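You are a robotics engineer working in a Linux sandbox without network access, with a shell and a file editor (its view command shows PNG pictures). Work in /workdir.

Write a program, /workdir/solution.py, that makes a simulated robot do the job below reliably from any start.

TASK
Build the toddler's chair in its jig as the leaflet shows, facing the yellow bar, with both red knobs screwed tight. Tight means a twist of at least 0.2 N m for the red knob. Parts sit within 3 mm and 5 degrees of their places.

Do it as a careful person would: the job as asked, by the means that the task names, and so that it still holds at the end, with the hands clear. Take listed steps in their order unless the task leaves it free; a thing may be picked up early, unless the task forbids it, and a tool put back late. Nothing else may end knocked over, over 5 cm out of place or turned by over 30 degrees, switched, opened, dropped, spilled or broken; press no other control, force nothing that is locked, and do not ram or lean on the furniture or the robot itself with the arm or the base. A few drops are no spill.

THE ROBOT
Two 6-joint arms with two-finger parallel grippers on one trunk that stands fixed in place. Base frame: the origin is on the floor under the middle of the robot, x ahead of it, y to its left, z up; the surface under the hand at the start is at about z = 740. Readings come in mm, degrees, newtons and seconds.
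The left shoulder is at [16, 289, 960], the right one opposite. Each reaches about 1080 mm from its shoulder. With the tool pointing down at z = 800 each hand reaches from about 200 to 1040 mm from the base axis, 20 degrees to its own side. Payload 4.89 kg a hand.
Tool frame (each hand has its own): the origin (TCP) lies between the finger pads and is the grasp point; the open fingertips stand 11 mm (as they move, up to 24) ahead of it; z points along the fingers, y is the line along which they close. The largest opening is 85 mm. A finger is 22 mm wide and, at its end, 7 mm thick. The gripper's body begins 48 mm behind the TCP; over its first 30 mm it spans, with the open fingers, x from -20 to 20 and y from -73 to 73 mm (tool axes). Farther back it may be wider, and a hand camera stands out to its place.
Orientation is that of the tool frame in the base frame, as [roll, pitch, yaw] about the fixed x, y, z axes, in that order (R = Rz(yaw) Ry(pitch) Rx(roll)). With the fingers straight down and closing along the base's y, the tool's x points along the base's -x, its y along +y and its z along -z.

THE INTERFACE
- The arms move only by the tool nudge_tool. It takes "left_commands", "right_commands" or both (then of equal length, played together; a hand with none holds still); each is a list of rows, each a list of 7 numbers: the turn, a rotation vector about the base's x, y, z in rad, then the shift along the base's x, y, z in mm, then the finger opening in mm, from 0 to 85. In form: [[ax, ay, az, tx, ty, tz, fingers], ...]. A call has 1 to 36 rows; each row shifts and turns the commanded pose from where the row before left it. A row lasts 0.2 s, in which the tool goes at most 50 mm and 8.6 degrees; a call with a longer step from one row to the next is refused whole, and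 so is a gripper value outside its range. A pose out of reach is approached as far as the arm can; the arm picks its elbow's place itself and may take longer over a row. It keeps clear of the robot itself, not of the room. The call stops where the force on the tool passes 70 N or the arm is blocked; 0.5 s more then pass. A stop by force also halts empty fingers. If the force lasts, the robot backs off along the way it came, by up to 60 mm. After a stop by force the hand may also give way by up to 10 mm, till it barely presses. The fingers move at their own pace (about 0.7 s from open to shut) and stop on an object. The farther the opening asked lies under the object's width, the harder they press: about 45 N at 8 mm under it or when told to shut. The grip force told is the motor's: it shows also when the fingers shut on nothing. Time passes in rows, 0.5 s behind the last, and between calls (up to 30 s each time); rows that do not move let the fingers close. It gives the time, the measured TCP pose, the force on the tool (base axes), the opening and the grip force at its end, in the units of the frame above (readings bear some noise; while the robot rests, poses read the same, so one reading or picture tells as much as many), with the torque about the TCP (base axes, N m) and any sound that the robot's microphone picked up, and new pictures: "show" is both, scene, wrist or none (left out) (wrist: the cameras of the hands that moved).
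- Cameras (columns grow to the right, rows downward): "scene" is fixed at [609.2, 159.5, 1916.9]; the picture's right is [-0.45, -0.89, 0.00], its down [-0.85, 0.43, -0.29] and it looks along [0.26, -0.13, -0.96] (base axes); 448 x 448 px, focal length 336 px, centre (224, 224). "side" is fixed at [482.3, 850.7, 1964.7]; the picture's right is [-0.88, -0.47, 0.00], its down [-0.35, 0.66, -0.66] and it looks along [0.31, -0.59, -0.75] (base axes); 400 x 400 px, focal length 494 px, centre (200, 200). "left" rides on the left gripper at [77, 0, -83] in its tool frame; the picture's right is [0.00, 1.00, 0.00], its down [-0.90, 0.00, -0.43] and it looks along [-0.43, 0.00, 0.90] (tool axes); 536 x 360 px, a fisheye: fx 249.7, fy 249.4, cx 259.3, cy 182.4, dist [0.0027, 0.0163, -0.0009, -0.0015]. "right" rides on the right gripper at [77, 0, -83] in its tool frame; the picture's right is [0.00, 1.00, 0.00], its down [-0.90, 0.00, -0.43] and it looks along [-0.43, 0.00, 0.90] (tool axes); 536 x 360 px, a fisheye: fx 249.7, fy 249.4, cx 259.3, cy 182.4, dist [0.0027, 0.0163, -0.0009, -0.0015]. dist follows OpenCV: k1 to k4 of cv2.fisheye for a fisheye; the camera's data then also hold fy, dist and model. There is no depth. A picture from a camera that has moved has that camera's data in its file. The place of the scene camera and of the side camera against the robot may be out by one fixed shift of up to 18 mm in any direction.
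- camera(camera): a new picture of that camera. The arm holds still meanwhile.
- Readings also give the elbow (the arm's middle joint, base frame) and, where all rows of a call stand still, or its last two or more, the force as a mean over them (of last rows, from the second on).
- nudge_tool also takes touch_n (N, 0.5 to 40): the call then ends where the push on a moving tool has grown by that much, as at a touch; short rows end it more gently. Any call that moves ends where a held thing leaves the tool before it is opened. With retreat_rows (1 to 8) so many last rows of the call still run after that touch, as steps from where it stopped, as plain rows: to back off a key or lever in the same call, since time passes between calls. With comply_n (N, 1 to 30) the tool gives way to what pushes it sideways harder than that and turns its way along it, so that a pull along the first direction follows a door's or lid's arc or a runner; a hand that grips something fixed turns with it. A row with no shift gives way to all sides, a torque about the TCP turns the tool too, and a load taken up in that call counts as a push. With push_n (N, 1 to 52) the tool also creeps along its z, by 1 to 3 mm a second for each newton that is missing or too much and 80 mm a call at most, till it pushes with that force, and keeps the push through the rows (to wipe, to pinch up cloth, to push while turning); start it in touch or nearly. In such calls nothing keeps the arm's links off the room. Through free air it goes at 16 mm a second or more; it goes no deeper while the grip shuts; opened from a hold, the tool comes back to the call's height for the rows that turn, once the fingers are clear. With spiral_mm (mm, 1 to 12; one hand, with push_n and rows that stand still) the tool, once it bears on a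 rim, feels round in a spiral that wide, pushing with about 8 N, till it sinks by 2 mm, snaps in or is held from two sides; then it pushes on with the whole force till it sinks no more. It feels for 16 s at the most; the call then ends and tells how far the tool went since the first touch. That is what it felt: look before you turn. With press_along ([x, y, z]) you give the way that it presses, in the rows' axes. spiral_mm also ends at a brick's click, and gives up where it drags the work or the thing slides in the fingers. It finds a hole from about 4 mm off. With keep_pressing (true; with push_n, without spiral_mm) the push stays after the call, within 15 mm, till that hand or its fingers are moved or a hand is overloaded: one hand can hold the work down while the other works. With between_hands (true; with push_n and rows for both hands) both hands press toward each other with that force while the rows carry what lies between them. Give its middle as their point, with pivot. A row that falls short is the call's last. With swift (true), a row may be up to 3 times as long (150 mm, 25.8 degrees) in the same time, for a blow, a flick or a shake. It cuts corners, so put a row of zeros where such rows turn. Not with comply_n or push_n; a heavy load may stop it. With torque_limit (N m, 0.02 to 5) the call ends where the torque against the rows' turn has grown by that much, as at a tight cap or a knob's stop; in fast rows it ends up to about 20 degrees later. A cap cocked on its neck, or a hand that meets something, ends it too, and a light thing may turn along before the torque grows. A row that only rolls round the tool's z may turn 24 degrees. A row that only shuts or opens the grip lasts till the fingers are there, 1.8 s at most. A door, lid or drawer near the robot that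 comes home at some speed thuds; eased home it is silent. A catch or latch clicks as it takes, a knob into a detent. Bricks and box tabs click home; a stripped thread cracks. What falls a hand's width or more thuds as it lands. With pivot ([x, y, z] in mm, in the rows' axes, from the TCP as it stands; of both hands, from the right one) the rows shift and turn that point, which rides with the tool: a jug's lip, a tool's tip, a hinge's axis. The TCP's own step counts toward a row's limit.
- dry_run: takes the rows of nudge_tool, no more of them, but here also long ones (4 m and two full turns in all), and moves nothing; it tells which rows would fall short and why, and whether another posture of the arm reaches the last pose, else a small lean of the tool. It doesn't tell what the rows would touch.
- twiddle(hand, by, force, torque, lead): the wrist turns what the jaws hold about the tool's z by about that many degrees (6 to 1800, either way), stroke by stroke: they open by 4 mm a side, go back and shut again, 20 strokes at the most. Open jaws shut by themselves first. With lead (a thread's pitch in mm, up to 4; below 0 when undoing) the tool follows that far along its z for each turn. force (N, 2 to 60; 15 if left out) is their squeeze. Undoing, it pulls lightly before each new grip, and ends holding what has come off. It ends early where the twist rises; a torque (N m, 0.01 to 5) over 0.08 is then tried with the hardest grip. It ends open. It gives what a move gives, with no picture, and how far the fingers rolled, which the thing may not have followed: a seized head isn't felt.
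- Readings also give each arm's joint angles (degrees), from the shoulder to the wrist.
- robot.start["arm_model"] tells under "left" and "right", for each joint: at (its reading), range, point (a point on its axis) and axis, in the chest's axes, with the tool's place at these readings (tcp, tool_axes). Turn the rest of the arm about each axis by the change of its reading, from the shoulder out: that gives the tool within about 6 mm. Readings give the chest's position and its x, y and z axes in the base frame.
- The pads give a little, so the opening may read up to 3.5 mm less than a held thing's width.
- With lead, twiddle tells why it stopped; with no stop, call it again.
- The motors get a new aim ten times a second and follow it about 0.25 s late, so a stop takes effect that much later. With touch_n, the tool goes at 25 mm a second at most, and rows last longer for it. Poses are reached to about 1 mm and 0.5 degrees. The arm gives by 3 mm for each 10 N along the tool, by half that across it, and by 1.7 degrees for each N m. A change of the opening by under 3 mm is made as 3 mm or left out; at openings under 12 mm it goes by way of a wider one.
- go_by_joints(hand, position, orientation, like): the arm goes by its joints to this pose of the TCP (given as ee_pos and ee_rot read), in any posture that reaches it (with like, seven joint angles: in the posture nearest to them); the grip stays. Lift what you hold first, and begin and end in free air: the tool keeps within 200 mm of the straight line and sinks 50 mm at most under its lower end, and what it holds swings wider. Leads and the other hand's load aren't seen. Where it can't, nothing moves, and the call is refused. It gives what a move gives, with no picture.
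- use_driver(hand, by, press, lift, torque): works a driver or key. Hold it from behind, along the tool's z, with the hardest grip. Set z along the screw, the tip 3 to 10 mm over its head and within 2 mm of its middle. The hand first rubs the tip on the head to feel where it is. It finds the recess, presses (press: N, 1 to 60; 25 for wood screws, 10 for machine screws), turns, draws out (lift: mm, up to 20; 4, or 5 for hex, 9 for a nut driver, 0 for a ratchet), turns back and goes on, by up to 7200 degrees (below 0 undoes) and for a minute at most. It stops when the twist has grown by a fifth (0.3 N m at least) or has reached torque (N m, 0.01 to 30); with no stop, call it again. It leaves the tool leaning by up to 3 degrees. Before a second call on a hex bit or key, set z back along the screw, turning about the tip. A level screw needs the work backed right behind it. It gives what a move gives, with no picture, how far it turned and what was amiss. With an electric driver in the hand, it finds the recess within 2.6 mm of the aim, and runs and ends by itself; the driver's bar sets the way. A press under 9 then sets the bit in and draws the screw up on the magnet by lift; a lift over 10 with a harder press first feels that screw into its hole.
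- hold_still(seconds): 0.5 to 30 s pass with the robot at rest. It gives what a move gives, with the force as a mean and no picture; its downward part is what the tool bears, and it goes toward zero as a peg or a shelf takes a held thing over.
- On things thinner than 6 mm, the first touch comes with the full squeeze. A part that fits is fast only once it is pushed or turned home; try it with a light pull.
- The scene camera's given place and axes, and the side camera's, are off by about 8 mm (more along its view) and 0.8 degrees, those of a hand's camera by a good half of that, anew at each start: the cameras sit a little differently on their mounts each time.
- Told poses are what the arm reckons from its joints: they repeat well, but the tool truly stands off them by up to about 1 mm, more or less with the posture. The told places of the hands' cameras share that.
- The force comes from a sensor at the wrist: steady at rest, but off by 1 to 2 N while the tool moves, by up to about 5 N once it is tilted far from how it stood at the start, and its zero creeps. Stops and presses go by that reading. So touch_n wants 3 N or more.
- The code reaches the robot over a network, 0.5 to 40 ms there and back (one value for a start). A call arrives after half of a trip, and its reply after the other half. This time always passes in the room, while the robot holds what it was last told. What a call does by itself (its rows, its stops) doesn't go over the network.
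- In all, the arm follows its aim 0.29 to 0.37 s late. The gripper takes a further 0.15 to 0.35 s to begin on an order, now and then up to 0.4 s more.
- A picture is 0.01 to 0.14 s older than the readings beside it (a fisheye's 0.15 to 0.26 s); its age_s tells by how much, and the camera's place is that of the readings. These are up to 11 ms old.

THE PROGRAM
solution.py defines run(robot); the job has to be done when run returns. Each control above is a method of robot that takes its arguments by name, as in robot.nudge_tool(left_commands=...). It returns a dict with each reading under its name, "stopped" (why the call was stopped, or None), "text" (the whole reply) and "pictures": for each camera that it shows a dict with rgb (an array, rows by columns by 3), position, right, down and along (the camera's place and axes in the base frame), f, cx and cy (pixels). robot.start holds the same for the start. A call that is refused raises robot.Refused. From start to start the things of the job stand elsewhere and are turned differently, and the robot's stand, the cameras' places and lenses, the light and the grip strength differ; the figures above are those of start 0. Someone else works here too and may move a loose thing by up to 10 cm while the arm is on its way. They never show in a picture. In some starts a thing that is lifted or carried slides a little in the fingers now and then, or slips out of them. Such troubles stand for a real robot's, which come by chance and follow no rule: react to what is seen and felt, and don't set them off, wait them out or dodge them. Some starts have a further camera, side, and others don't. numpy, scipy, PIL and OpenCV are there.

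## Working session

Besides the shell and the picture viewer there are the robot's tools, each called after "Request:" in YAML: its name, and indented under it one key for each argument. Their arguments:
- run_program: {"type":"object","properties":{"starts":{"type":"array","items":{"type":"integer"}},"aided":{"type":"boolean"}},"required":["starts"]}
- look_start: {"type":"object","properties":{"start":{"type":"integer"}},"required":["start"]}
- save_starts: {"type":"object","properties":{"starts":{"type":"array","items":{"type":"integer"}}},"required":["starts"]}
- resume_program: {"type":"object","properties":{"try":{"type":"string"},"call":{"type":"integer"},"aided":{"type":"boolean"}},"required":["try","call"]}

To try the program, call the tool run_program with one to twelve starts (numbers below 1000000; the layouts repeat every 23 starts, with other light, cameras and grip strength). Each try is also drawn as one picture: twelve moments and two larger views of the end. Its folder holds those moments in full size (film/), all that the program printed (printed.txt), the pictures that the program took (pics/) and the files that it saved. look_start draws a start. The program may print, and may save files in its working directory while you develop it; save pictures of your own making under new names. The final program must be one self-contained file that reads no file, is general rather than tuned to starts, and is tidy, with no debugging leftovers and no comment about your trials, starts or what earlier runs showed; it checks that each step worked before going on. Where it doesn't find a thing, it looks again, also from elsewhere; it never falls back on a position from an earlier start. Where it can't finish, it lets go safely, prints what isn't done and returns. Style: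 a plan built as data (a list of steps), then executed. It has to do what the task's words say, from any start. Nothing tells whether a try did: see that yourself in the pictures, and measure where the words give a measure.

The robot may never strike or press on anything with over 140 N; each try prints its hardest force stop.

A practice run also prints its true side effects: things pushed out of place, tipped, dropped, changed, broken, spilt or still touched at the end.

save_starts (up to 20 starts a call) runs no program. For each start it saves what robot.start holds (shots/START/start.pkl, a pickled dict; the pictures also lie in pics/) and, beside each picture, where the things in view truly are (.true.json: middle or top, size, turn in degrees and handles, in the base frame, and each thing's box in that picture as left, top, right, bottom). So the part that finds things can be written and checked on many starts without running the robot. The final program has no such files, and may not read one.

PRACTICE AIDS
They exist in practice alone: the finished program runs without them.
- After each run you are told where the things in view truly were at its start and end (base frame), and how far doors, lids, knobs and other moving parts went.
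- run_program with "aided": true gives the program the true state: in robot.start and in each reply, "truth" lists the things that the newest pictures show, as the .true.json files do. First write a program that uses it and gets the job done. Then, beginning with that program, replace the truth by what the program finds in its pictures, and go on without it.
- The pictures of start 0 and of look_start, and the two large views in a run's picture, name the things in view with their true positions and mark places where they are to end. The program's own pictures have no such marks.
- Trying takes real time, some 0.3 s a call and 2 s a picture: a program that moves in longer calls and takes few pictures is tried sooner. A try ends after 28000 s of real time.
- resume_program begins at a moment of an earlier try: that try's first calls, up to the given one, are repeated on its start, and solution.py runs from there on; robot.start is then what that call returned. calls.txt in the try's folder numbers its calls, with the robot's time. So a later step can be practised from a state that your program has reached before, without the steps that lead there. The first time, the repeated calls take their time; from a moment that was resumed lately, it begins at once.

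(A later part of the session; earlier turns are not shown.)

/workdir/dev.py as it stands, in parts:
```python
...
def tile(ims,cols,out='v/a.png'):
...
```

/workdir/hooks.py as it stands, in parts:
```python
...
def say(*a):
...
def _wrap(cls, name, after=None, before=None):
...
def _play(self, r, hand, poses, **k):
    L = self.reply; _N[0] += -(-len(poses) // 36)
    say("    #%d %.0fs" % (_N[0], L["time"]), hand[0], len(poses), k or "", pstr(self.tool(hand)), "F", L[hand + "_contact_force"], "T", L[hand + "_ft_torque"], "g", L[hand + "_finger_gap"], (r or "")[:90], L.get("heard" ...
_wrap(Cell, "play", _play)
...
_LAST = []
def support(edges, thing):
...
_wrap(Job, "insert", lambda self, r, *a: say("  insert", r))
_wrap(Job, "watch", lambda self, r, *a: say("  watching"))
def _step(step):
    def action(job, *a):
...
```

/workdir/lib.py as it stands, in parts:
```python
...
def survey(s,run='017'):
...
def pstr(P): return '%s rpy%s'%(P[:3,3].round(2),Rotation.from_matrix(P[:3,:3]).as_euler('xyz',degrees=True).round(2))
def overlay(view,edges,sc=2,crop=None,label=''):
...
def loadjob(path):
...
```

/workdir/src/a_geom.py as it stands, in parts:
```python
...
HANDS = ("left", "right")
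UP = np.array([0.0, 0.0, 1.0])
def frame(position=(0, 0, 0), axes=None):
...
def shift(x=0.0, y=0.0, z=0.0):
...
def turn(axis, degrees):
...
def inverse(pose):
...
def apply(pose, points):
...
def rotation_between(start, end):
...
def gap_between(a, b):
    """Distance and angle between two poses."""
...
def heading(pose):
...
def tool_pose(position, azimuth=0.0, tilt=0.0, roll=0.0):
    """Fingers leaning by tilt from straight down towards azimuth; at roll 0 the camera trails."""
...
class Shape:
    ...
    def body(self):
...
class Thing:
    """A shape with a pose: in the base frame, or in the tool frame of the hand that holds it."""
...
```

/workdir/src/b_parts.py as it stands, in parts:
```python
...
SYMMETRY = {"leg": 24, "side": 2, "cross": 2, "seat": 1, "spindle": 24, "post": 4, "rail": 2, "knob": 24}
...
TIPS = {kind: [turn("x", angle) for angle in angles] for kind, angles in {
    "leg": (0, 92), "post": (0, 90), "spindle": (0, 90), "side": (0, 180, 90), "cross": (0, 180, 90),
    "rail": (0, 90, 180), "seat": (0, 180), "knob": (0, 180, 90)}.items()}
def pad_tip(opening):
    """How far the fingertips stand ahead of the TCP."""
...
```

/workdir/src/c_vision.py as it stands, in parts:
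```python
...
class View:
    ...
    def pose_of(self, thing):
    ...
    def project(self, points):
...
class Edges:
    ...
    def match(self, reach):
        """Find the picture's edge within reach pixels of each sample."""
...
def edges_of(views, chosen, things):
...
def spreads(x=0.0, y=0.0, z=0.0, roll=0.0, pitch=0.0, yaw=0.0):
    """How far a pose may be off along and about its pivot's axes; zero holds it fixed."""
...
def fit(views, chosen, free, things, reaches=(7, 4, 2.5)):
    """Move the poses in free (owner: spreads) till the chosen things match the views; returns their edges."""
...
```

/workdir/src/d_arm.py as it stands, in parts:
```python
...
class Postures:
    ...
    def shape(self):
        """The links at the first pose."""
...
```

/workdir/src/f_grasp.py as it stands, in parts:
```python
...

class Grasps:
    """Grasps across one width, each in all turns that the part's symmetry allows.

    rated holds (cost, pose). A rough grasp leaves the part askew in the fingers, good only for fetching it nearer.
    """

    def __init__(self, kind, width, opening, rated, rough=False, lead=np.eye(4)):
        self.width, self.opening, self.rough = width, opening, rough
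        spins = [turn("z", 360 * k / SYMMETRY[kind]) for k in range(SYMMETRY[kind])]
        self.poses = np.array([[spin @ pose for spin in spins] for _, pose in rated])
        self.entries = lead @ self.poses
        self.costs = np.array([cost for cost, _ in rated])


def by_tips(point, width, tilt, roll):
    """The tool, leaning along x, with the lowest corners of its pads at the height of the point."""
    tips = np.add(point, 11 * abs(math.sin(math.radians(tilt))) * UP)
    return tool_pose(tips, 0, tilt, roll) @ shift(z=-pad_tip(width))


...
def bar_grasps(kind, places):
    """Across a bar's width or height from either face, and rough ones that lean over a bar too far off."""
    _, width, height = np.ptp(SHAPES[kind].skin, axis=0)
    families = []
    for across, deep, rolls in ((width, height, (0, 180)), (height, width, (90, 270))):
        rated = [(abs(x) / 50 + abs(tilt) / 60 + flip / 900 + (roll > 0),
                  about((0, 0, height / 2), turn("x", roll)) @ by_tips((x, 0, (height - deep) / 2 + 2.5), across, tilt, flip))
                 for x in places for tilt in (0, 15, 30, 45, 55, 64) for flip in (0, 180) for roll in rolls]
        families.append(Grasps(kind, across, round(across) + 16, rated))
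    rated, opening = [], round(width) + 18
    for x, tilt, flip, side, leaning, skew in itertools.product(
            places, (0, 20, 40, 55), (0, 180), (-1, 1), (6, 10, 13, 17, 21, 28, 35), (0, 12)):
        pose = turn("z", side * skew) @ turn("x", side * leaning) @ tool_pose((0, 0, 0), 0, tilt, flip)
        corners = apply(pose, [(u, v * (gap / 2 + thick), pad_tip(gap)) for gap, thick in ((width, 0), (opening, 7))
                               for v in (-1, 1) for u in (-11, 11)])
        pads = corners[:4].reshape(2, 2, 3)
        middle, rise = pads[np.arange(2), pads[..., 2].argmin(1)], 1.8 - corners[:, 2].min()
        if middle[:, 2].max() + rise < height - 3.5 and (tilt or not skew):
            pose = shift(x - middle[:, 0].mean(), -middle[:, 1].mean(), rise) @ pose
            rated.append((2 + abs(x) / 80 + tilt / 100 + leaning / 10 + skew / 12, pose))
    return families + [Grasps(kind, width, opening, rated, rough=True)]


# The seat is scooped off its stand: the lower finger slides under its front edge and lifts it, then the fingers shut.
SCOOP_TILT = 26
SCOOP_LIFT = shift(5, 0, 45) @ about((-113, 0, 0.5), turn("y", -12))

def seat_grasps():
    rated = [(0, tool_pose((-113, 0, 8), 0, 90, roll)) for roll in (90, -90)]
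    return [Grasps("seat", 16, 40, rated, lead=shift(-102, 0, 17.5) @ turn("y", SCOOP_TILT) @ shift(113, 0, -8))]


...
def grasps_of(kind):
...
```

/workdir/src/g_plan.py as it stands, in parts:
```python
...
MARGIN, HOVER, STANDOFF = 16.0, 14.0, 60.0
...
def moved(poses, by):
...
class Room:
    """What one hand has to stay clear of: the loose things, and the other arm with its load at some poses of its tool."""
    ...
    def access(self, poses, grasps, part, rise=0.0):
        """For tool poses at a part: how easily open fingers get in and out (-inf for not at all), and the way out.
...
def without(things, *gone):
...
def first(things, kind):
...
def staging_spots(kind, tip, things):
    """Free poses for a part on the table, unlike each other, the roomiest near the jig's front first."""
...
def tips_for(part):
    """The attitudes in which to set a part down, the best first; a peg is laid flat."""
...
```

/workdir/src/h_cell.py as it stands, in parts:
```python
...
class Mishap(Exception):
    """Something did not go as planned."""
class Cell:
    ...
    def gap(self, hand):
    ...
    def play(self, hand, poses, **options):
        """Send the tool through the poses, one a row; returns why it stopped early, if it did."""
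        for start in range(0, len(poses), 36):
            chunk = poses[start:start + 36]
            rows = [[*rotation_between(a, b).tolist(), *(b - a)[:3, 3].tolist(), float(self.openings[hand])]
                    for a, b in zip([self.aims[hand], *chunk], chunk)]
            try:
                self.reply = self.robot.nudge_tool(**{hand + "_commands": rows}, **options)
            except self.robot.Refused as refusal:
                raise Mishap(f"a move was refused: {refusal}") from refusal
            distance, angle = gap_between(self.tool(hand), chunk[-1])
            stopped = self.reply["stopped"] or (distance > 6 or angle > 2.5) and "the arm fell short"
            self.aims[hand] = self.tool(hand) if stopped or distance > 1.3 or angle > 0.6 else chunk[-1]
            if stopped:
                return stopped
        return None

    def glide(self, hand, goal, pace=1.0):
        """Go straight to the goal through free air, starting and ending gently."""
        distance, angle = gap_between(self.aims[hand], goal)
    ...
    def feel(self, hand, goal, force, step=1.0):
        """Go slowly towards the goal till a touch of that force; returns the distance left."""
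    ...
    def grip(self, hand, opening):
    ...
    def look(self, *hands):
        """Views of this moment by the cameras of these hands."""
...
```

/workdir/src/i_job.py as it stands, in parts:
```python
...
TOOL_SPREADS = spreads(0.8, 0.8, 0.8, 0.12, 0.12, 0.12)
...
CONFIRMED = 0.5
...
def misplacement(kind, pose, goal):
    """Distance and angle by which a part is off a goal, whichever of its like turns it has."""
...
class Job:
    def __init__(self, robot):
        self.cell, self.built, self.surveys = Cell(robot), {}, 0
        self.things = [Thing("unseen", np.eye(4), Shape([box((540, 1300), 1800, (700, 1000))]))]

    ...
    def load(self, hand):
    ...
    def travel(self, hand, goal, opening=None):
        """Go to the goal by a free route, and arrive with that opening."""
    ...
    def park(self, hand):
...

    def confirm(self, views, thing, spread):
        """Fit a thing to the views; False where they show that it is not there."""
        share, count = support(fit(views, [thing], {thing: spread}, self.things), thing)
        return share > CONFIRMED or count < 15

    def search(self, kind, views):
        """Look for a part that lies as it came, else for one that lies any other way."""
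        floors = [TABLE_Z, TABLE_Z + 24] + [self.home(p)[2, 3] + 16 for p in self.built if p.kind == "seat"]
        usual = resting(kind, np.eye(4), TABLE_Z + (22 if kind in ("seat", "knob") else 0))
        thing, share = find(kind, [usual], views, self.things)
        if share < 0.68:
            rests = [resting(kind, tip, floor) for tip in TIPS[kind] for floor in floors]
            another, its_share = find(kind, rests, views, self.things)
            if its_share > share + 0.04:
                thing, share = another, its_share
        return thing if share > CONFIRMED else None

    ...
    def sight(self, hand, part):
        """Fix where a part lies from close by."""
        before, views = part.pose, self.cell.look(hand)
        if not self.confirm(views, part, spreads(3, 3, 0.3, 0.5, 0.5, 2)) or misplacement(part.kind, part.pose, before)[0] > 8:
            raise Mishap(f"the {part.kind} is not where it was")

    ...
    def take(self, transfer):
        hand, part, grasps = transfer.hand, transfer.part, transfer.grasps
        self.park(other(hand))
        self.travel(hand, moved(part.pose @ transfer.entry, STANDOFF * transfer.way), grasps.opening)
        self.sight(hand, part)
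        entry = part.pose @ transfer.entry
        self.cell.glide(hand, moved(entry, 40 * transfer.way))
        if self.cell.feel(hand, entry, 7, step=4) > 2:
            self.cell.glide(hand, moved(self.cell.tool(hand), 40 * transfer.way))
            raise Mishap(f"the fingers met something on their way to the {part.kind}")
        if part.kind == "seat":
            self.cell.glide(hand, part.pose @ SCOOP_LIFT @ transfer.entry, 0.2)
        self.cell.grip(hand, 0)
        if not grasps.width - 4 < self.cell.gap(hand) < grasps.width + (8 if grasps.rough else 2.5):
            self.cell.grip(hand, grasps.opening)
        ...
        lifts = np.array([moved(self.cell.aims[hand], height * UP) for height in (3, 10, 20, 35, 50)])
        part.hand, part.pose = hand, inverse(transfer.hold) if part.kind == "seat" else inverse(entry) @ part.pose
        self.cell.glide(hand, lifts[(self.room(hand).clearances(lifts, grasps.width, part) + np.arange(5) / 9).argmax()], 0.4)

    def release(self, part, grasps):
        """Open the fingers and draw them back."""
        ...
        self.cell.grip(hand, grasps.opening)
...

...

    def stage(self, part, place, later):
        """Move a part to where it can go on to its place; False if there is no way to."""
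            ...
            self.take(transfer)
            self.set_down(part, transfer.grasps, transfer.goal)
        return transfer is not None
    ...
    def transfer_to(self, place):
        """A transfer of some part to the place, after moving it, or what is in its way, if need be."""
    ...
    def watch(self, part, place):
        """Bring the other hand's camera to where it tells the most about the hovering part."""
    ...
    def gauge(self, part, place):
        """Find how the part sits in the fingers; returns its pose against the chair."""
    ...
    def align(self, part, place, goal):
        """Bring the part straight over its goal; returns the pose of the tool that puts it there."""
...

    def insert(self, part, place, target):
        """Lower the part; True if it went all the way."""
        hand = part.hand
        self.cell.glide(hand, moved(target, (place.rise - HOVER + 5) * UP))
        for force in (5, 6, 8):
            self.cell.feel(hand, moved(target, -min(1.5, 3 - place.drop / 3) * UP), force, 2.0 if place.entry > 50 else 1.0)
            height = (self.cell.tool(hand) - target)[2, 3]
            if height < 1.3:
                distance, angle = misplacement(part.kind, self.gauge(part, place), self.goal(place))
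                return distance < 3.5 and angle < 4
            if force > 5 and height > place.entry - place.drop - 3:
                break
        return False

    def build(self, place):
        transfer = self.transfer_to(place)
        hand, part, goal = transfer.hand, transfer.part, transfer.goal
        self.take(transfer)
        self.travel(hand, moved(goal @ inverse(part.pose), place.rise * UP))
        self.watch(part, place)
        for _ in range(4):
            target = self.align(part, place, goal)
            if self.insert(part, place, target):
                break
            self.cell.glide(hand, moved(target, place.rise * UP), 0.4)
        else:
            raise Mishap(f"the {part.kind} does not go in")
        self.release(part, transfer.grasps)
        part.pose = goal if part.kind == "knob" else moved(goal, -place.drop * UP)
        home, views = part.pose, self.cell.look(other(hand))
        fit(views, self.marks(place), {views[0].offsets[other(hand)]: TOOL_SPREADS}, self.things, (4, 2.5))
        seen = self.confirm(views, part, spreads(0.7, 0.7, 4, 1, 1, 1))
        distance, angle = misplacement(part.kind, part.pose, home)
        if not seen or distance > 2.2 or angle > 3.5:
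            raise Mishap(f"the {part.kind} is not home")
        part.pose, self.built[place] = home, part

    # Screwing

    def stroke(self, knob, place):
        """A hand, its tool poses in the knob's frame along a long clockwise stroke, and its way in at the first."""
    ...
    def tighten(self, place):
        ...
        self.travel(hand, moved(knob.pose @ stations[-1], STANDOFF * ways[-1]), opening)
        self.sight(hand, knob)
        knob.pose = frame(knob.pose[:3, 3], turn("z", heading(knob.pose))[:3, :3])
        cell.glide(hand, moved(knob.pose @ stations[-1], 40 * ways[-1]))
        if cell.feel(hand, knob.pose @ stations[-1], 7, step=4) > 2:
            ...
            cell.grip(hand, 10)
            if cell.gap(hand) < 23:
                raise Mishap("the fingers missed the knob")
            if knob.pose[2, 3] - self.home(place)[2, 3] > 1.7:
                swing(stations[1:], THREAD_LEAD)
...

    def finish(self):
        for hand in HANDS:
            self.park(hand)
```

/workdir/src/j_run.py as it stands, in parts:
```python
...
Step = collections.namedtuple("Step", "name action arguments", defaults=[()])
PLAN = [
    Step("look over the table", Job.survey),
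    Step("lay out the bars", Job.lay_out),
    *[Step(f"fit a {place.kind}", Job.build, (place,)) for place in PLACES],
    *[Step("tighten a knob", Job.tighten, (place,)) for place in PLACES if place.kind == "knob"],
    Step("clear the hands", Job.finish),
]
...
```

View /workdir/runs/019_start0/film.png

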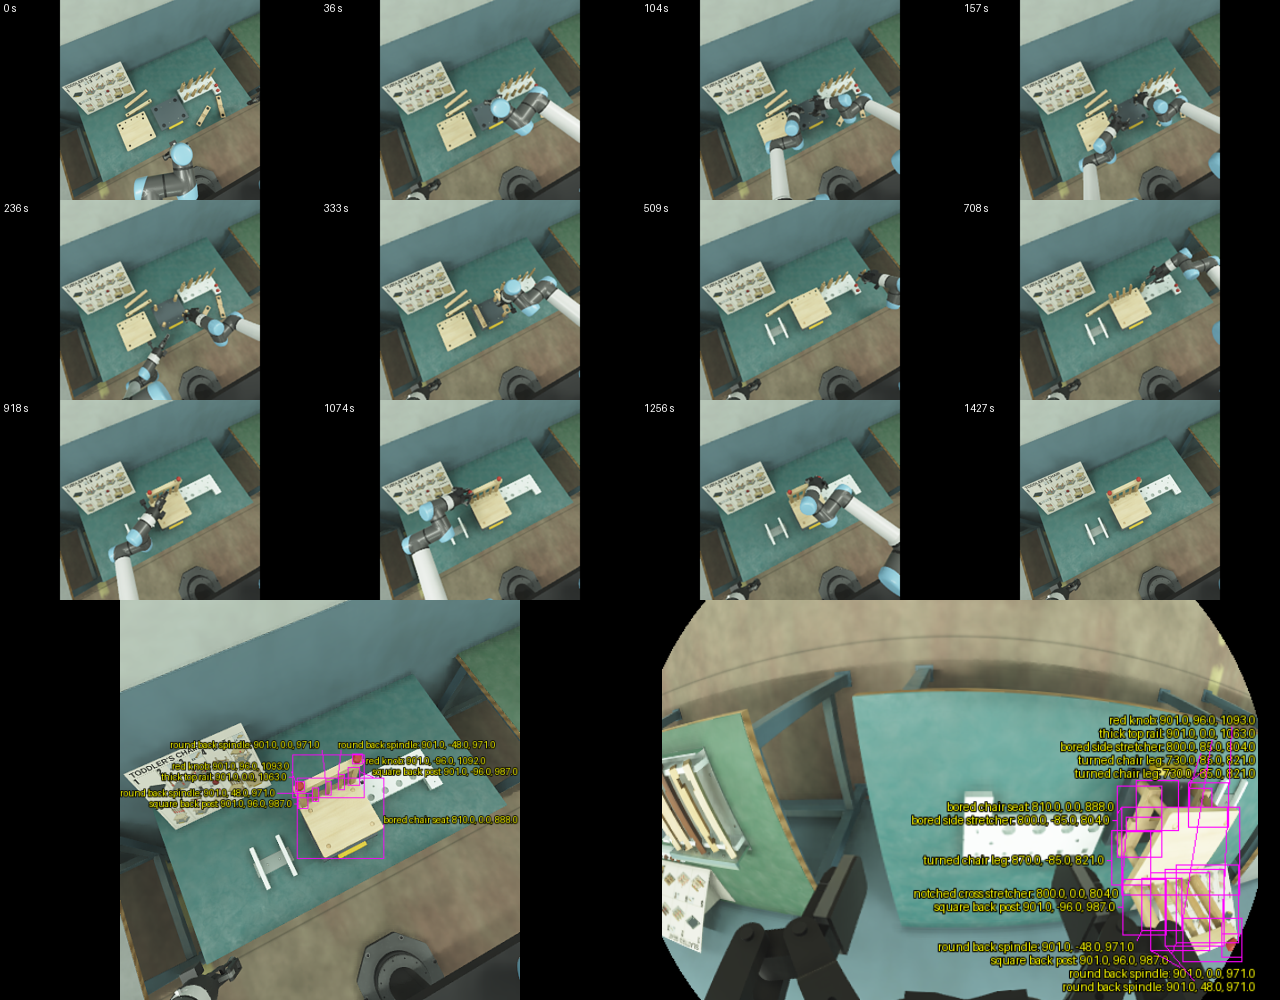

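```bash
cd /workdir && grep -B1 "confirm knob" runs/019_start0/log.txt | grep look; grep -B1 "gauge knob" runs/019_start0/log.txt | grep look | head -3; cat > t/k1.py <<'EOF'
from lib import *
import sys
ims=[]
def crop(view,thing,r=40):
    c=view.project(apply(view.pose_of(thing),thing.shape.body.middle)); return [int(c[0]-r),int(c[1]-r),int(c[0]+r),int(c[1]+r)]
for f in sys.argv[1:]:
    job,views=loadjob(f)
    for v in views:
        k=min([x for x in job.things if x.kind=='knob'],key=lambda x:np.linalg.norm(v.project(v.pose_of(x)[:3,3])-(259,190)))
        E=edges_of([v],[k],job.things)
        for e in E: e.match(5)
        ims.append(overlay(v,E,4,crop(v,k),f[-8:-4]))
tile(ims,3)
EOF
L=$(grep -B1 "confirm knob\|gauge knob" runs/019_start0/log.txt | grep -o "look[0-9]*" | sed -n '1,2p;4p;11p' | sed 's#.*#runs/019_start0/&.pkl#'); ./py t/k1.py $L
```

```text
    look0377 ('right',)
    look0397 ('left',)
    look0400 ('right',)
    look0427 ('left',)
    look0432 ('left',)
    look0555 ('right',)
    look0386 ('left', 'right')
    look0389 ('left', 'right')
    look0394 ('left', 'right')
```

View /workdir/v/a.png

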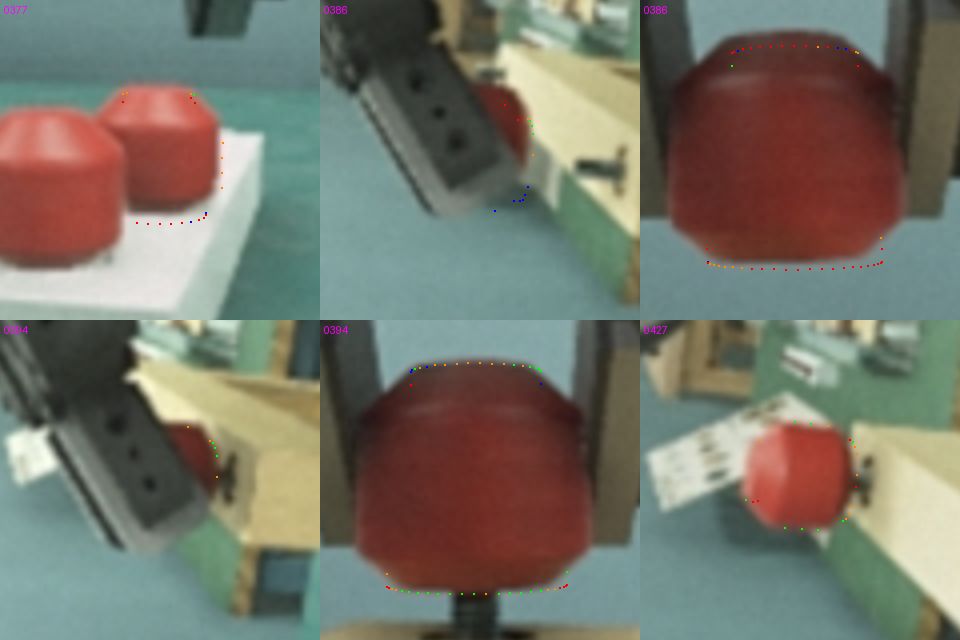

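```bash
cd /workdir && python - <<'EOF'
def sub(p,pairs):
    s=open(p).read()
    for a,b in pairs:
        assert s.count(a)==1,(p,a,s.count(a))
        s=s.replace(a,b)
    open(p,'w').write(s)
def cut(p,a,b,new):
    s=open(p).read(); i=s.index(a); j=s.index(b,i) if b else len(s); open(p,'w').write(s[:i]+new+s[j:])
cut('src/f_grasp.py','class Grasps:','def by_tips','''class Grasps:
    """Grasps across one width, each in all turns that the part's symmetry allows.

    rated holds (cost, pose), and the entry where the fingers come in at another pose than they hold the part at.
    A rough grasp turns the part in the fingers as they shut, and is good only for fetching it nearer.
    """

    def __init__(self, kind, width, opening, rated, rough=False):
        self.width, self.opening, self.rough = width, opening, rough
        spins = np.array([turn("z", 360 * k / SYMMETRY[kind]) for k in range(SYMMETRY[kind])])
        self.poses, self.entries = (np.array([spins @ row[column] for row in rated]) for column in (1, -1))
        self.costs = np.array([row[0] for row in rated])


''')
sub('src/f_grasp.py',[("""            pose = shift(x - middle[:, 0].mean(), -middle[:, 1].mean(), rise) @ pose
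            rated.append((2 + abs(x) / 80 + tilt / 100 + leaning / 10 + skew / 12, pose))
""","""            rated.append((2 + abs(x) / 80 + tilt / 100 + leaning / 10 + skew / 12,
                          by_tips((x, 0, middle[:, 2].mean() + rise), width, 0, 0) @ shift(z=pad_tip(width))
                          @ inverse(tool_pose((0, 0, 0))) @ shift(z=11 * math.sin(math.radians(tilt)))
                          @ tool_pose((0, 0, 0), 0, tilt, flip) @ shift(z=-pad_tip(width)),
                          shift(x - middle[:, 0].mean(), -middle[:, 1].mean(), rise) @ pose))
"""),
("""    rated = [(0, tool_pose((-113, 0, 8), 0, 90, roll)) for roll in (90, -90)]
    return [Grasps("seat", 16, 40, rated, lead=shift(-102, 0, 17.5) @ turn("y", SCOOP_TILT) @ shift(113, 0, -8))]
""","""    return [Grasps("seat", 16, 40, [(0, tool_pose((-113, 0, 8), 0, 90, roll), tool_pose((-102, 0, 17.5), 0, 64, roll))
                                    for roll in (90, -90)])]
"""),("SCOOP_TILT = 26\n","")])
sub('src/f_grasp.py',[("""                          by_tips((x, 0, middle[:, 2].mean() + rise), width, 0, 0) @ shift(z=pad_tip(width))
                          @ inverse(tool_pose((0, 0, 0))) @ shift(z=11 * math.sin(math.radians(tilt)))
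                          @ tool_pose((0, 0, 0), 0, tilt, flip) @ shift(z=-pad_tip(width)),
""","""                          by_tips((x, 0, middle[:, 2].mean() + rise), width, tilt, flip),
"""),
("""        rated = [(abs(x) / 50 + abs(tilt) / 60 + flip / 900 + (roll > 0),""","""        rated = [(abs(x) / 30 + abs(tilt) / 60 + flip / 900 + (roll > 0),""")])
sub('src/h_cell.py',[("""            distance, angle = gap_between(self.tool(hand), chunk[-1])
            stopped = self.reply["stopped"] or (distance > 6 or angle > 2.5) and "the arm fell short"
            self.aims[hand] = self.tool(hand) if stopped or distance > 1.3 or angle > 0.6 else chunk[-1]
""","""            distance, angle = gap_between(self.tool(hand), chunk[-1])
            stopped = self.reply["stopped"] or (distance > 12 or angle > 5) and "the arm fell short"
            self.aims[hand] = self.tool(hand) if stopped else chunk[-1]
"""),
("""        if stopped:
            raise Mishap(stopped)
""","""        if stopped:
            raise Mishap(stopped)
        distance, angle = gap_between(self.tool(hand), goal)
        if distance > 1.5 or angle > 0.7:
            self.aims[hand] = self.tool(hand)
""")])
J='src/i_job.py'
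cut(J,'    def confirm(self','    def search(','''    def confirm(self, views, thing, spread):
        """Fit a thing to the views; False where they show that it is not there."""
        free = {thing: spread, **({views[0].offsets[views[0].hand]: TOOL_SPREADS} if len(views) == 1 else {})}
        share, count = support(fit(views, [thing], free, self.things), thing)
        return share > CONFIRMED or count < 15

''')
sub(J,[("spreads(3, 3, 0.3, 0.5, 0.5, 2)) or","spreads(1.5, 1.5, yaw=1.5)) or"),
("self.cell, self.built, self.surveys = Cell(robot), {}, 0","self.cell, self.built, self.surveys, self.transfer = Cell(robot), {}, 0, None"),
("""        hand, part, grasps = transfer.hand, transfer.part, transfer.grasps
        self.park""","""        hand, part, grasps, self.transfer = transfer.hand, transfer.part, transfer.grasps, transfer
        self.park"""),
("part.hand, part.pose = hand, inverse(transfer.hold) if part.kind == \"seat\" else inverse(entry) @ part.pose","part.hand, part.pose = hand, inverse(transfer.hold)"),
("grasps.width + (8 if grasps.rough else 2.5)","grasps.width + (10 if grasps.rough else 2.5)"),
("self.set_down(part, transfer.grasps, transfer.goal)","self.set_down(part, transfer.goal)"),
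])
cut(J,'    def release(self','    def stage(self','''    def release(self, part):
        """Open the fingers and draw them back."""
        hand, tool, grasps = part.hand, self.cell.tool(part.hand), self.transfer.grasps
        room, rested = Room(hand, without(self.things, part)), Thing(part.kind, tool @ part.pose)
        ease, way = room.access(tool[None], grasps, rested)
        self.cell.grip(hand, grasps.opening)
        part.hand, part.pose = None, rested.pose
        self.cell.glide(hand, moved(self.cell.aims[hand], STANDOFF * (way[0] if np.isfinite(ease[0]) else -tool[:3, 2])), 0.5)

    def set_down(self, part, spot):
        hand, target = part.hand, spot @ inverse(part.pose)
        self.travel(hand, moved(target, 2 * HOVER * UP))
        self.cell.feel(hand, moved(target, -6 * UP), 3.5, step=1.5)
        self.release(part)
        part.pose = spot
        self.confirm(self.cell.look(hand), part, spreads(6, 6, yaw=5))

    def put_away(self, part):
        """Get a held part out of the hand: the seat onto its stand, any other onto the table."""
        hand, transfer = part.hand, self.transfer
        if part.kind == "seat":
            rest = moved(first(self.things, "stand").pose, 22 * UP)
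            raised = rest @ SCOOP_LIFT @ transfer.entry @ inverse(transfer.hold) @ inverse(part.pose)
            self.travel(hand, moved(raised, 40 * UP))
            self.cell.feel(hand, raised, 5, step=2)
            self.cell.grip(hand, transfer.grasps.opening)
            part.hand, part.pose = None, rest
            self.cell.glide(hand, rest @ transfer.entry, 0.2)
            return self.cell.glide(hand, moved(rest @ transfer.entry, STANDOFF * transfer.way), 0.5)
        room, grasps = Room(hand, without(self.things, part)), transfer.grasps
        spins = np.array([turn("z", 360 * k / SYMMETRY[part.kind]) for k in range(SYMMETRY[part.kind])])
        for tip in tips_for(Thing(part.kind, self.cell.tool(hand) @ part.pose)) + TIPS[part.kind][:1]:
            for spot in itertools.islice(staging_spots(part.kind, tip, self.things), 30):
                ease = room.access(spot @ spins @ inverse(part.pose), grasps, Thing(part.kind, spot), 2 * HOVER)[0]
                if np.isfinite(ease).any():
                    return self.set_down(part, spot @ spins[ease.argmax()])
        raise Mishap(f"there is no place to put the {part.kind} down")

    def clear_hands(self):
        for hand in sorted(HANDS, key=lambda hand: self.load(hand) is not None):
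            part = self.load(hand)
            if part and self.cell.gap(hand) < 6:
                self.things.remove(part)
            elif part:
                self.put_away(part)
            self.park(hand)

    def recover(self):
        self.clear_hands()
        self.survey()

''')
cut(J,'    def insert(self','    # Screwing','''    def insert(self, part, place, target):
        """Lower the part, stirring it a little where it has to find its way in; True if it went all the way."""
        hand, entry = part.hand, place.rise - HOVER
        self.cell.glide(hand, moved(target, (entry + 5) * UP))
        for force in (5, 6, 8):
            self.cell.feel(hand, moved(target, -min(1.5, 3 - place.drop / 3) * UP), force, 2.0 if entry > 50 else 1.0)
            height = (self.cell.tool(hand) - target)[2, 3]
            if height < 1.3:
                return self.is_at(self.gauge(part, place), self.goal(place), part.kind)
            angles = np.linspace(0, 6 * math.pi, 30)
            stir = np.c_[np.cos(angles), np.sin(angles), np.zeros(30)] * angles[:, None] / 9
            self.cell.play(hand, [moved(target, (height - 1.5) * UP + aside) for aside in [*stir, stir[-1] / 2, 0]])
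            if force > 5 and (self.cell.tool(hand) - target)[2, 3] > height - 0.8:
                break
        return False

    @staticmethod
    def is_at(pose, goal, kind):
        distance, angle = misplacement(kind, pose, goal)
        return abs(pose[2, 3] - goal[2, 3]) < 2.5 and distance < 5 and angle < 2.5 + 2 * (kind in ("knob", "post"))

    def build(self, place):
        transfer = self.transfer_to(place)
        hand, part, goal = transfer.hand, transfer.part, transfer.goal
        self.take(transfer)
        self.travel(hand, moved(goal @ inverse(part.pose), place.rise * UP))
        self.watch(part, place)
        for _ in range(4):
            if self.insert(part, place, self.align(part, place, goal)):
                break
            self.cell.glide(hand, moved(self.cell.aims[hand], (place.rise - (self.cell.tool(hand) @ part.pose - goal)[2, 3]) * UP), 0.4)
        else:
            raise Mishap(f"the {part.kind} does not go in")
        self.release(part)
        home = part.pose = goal if part.kind == "knob" else moved(goal, -place.drop * UP)
        views, marks = self.cell.look(*HANDS), self.marks(place)
        free = {offset: TOOL_SPREADS for offset in views[0].offsets.values()}
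        fit(views, marks, free, self.things, (4, 2.5))
        share, _ = support(fit(views, marks + [part], {**free, part: spreads(0.7, 0.7, 4, 1, 1, 1)}, self.things), part)
        if share < CONFIRMED or not self.is_at(part.pose, home, part.kind):
            raise Mishap(f"the {part.kind} is not home")
        part.pose, self.built[place] = home, part

''')
sub(J,[("""        self.sight(hand, knob)
        knob.pose = frame(knob.pose[:3, 3], turn("z", heading(knob.pose))[:3, :3])
""","""        self.sight(hand, knob)
"""),
("""            if cell.gap(hand) < 23:
                raise""","""            if cell.gap(hand) < 23:
                cell.grip(hand, opening)
                raise"""),
("""
    def finish(self):
        for hand in HANDS:
            self.park(hand)
""","")])
cut('src/j_run.py','    Step("clear the hands"',None,'''    Step("clear the hands", Job.clear_hands),
]


def run(robot):
    job = Job(robot)
    for index, step in enumerate(PLAN):
        for attempt in range(4):
            try:
                if attempt:
                    job.recover()
                step.action(job, *step.arguments)
                break
            except Mishap as mishap:
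                print(f"{step.name}: {mishap}")
        else:
            print("Not done:", ", ".join(step.name for step in PLAN[index:]))
            return
    print("The chair is built.")
''')
sub('hooks.py',[('pstr(self.tool(hand)), "F"','pstr(self.tool(hand)), "dev", (self.tool(hand) - poses[-1])[:3, 3].round(1), np.degrees(rotation_between(poses[-1], self.tool(hand))).round(2), "F"'),
('_wrap(Job, "watch"','''_is_at = Job.is_at
def _at(pose, goal, kind):
    r = _is_at(pose, goal, kind); say("  is_at", r, _LAST[-1], pstr(inverse(goal) @ pose)); return r
Job.is_at = staticmethod(_at)
_wrap(Job, "recover", None, lambda self: say("RECOVER"))
_wrap(Job, "watch"''')])
EOF
python build.py hooks.py; ./py -c "
from lib import *
g=grasps_of('rail')[2]; print(len(g.costs))
for k in (0,50,300,700): print(pstr(g.poses[k,0]),pstr(g.entries[k,0]))
"
```

```text
1764
[-0.    0.   27.21] rpy[180.   0. 180.] [-11.     2.52  27.08] rpy[-174.    0. -180.]
[-8.26  0.   36.71] rpy[180.  20. 180.] [ 2.07 -9.48 34.95] rpy[157.78  18.62 172.57]
[ 6.47  0.   34.24] rpy[180.  40. 180.] [14.9  -7.48 33.12] rpy[158.24  37.93 166.22]
[29.47  0.   28.93] rpy[180. -40.   0.] [37.9   2.67 28.79] rpy[172.19 -39.74   5.01]
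```

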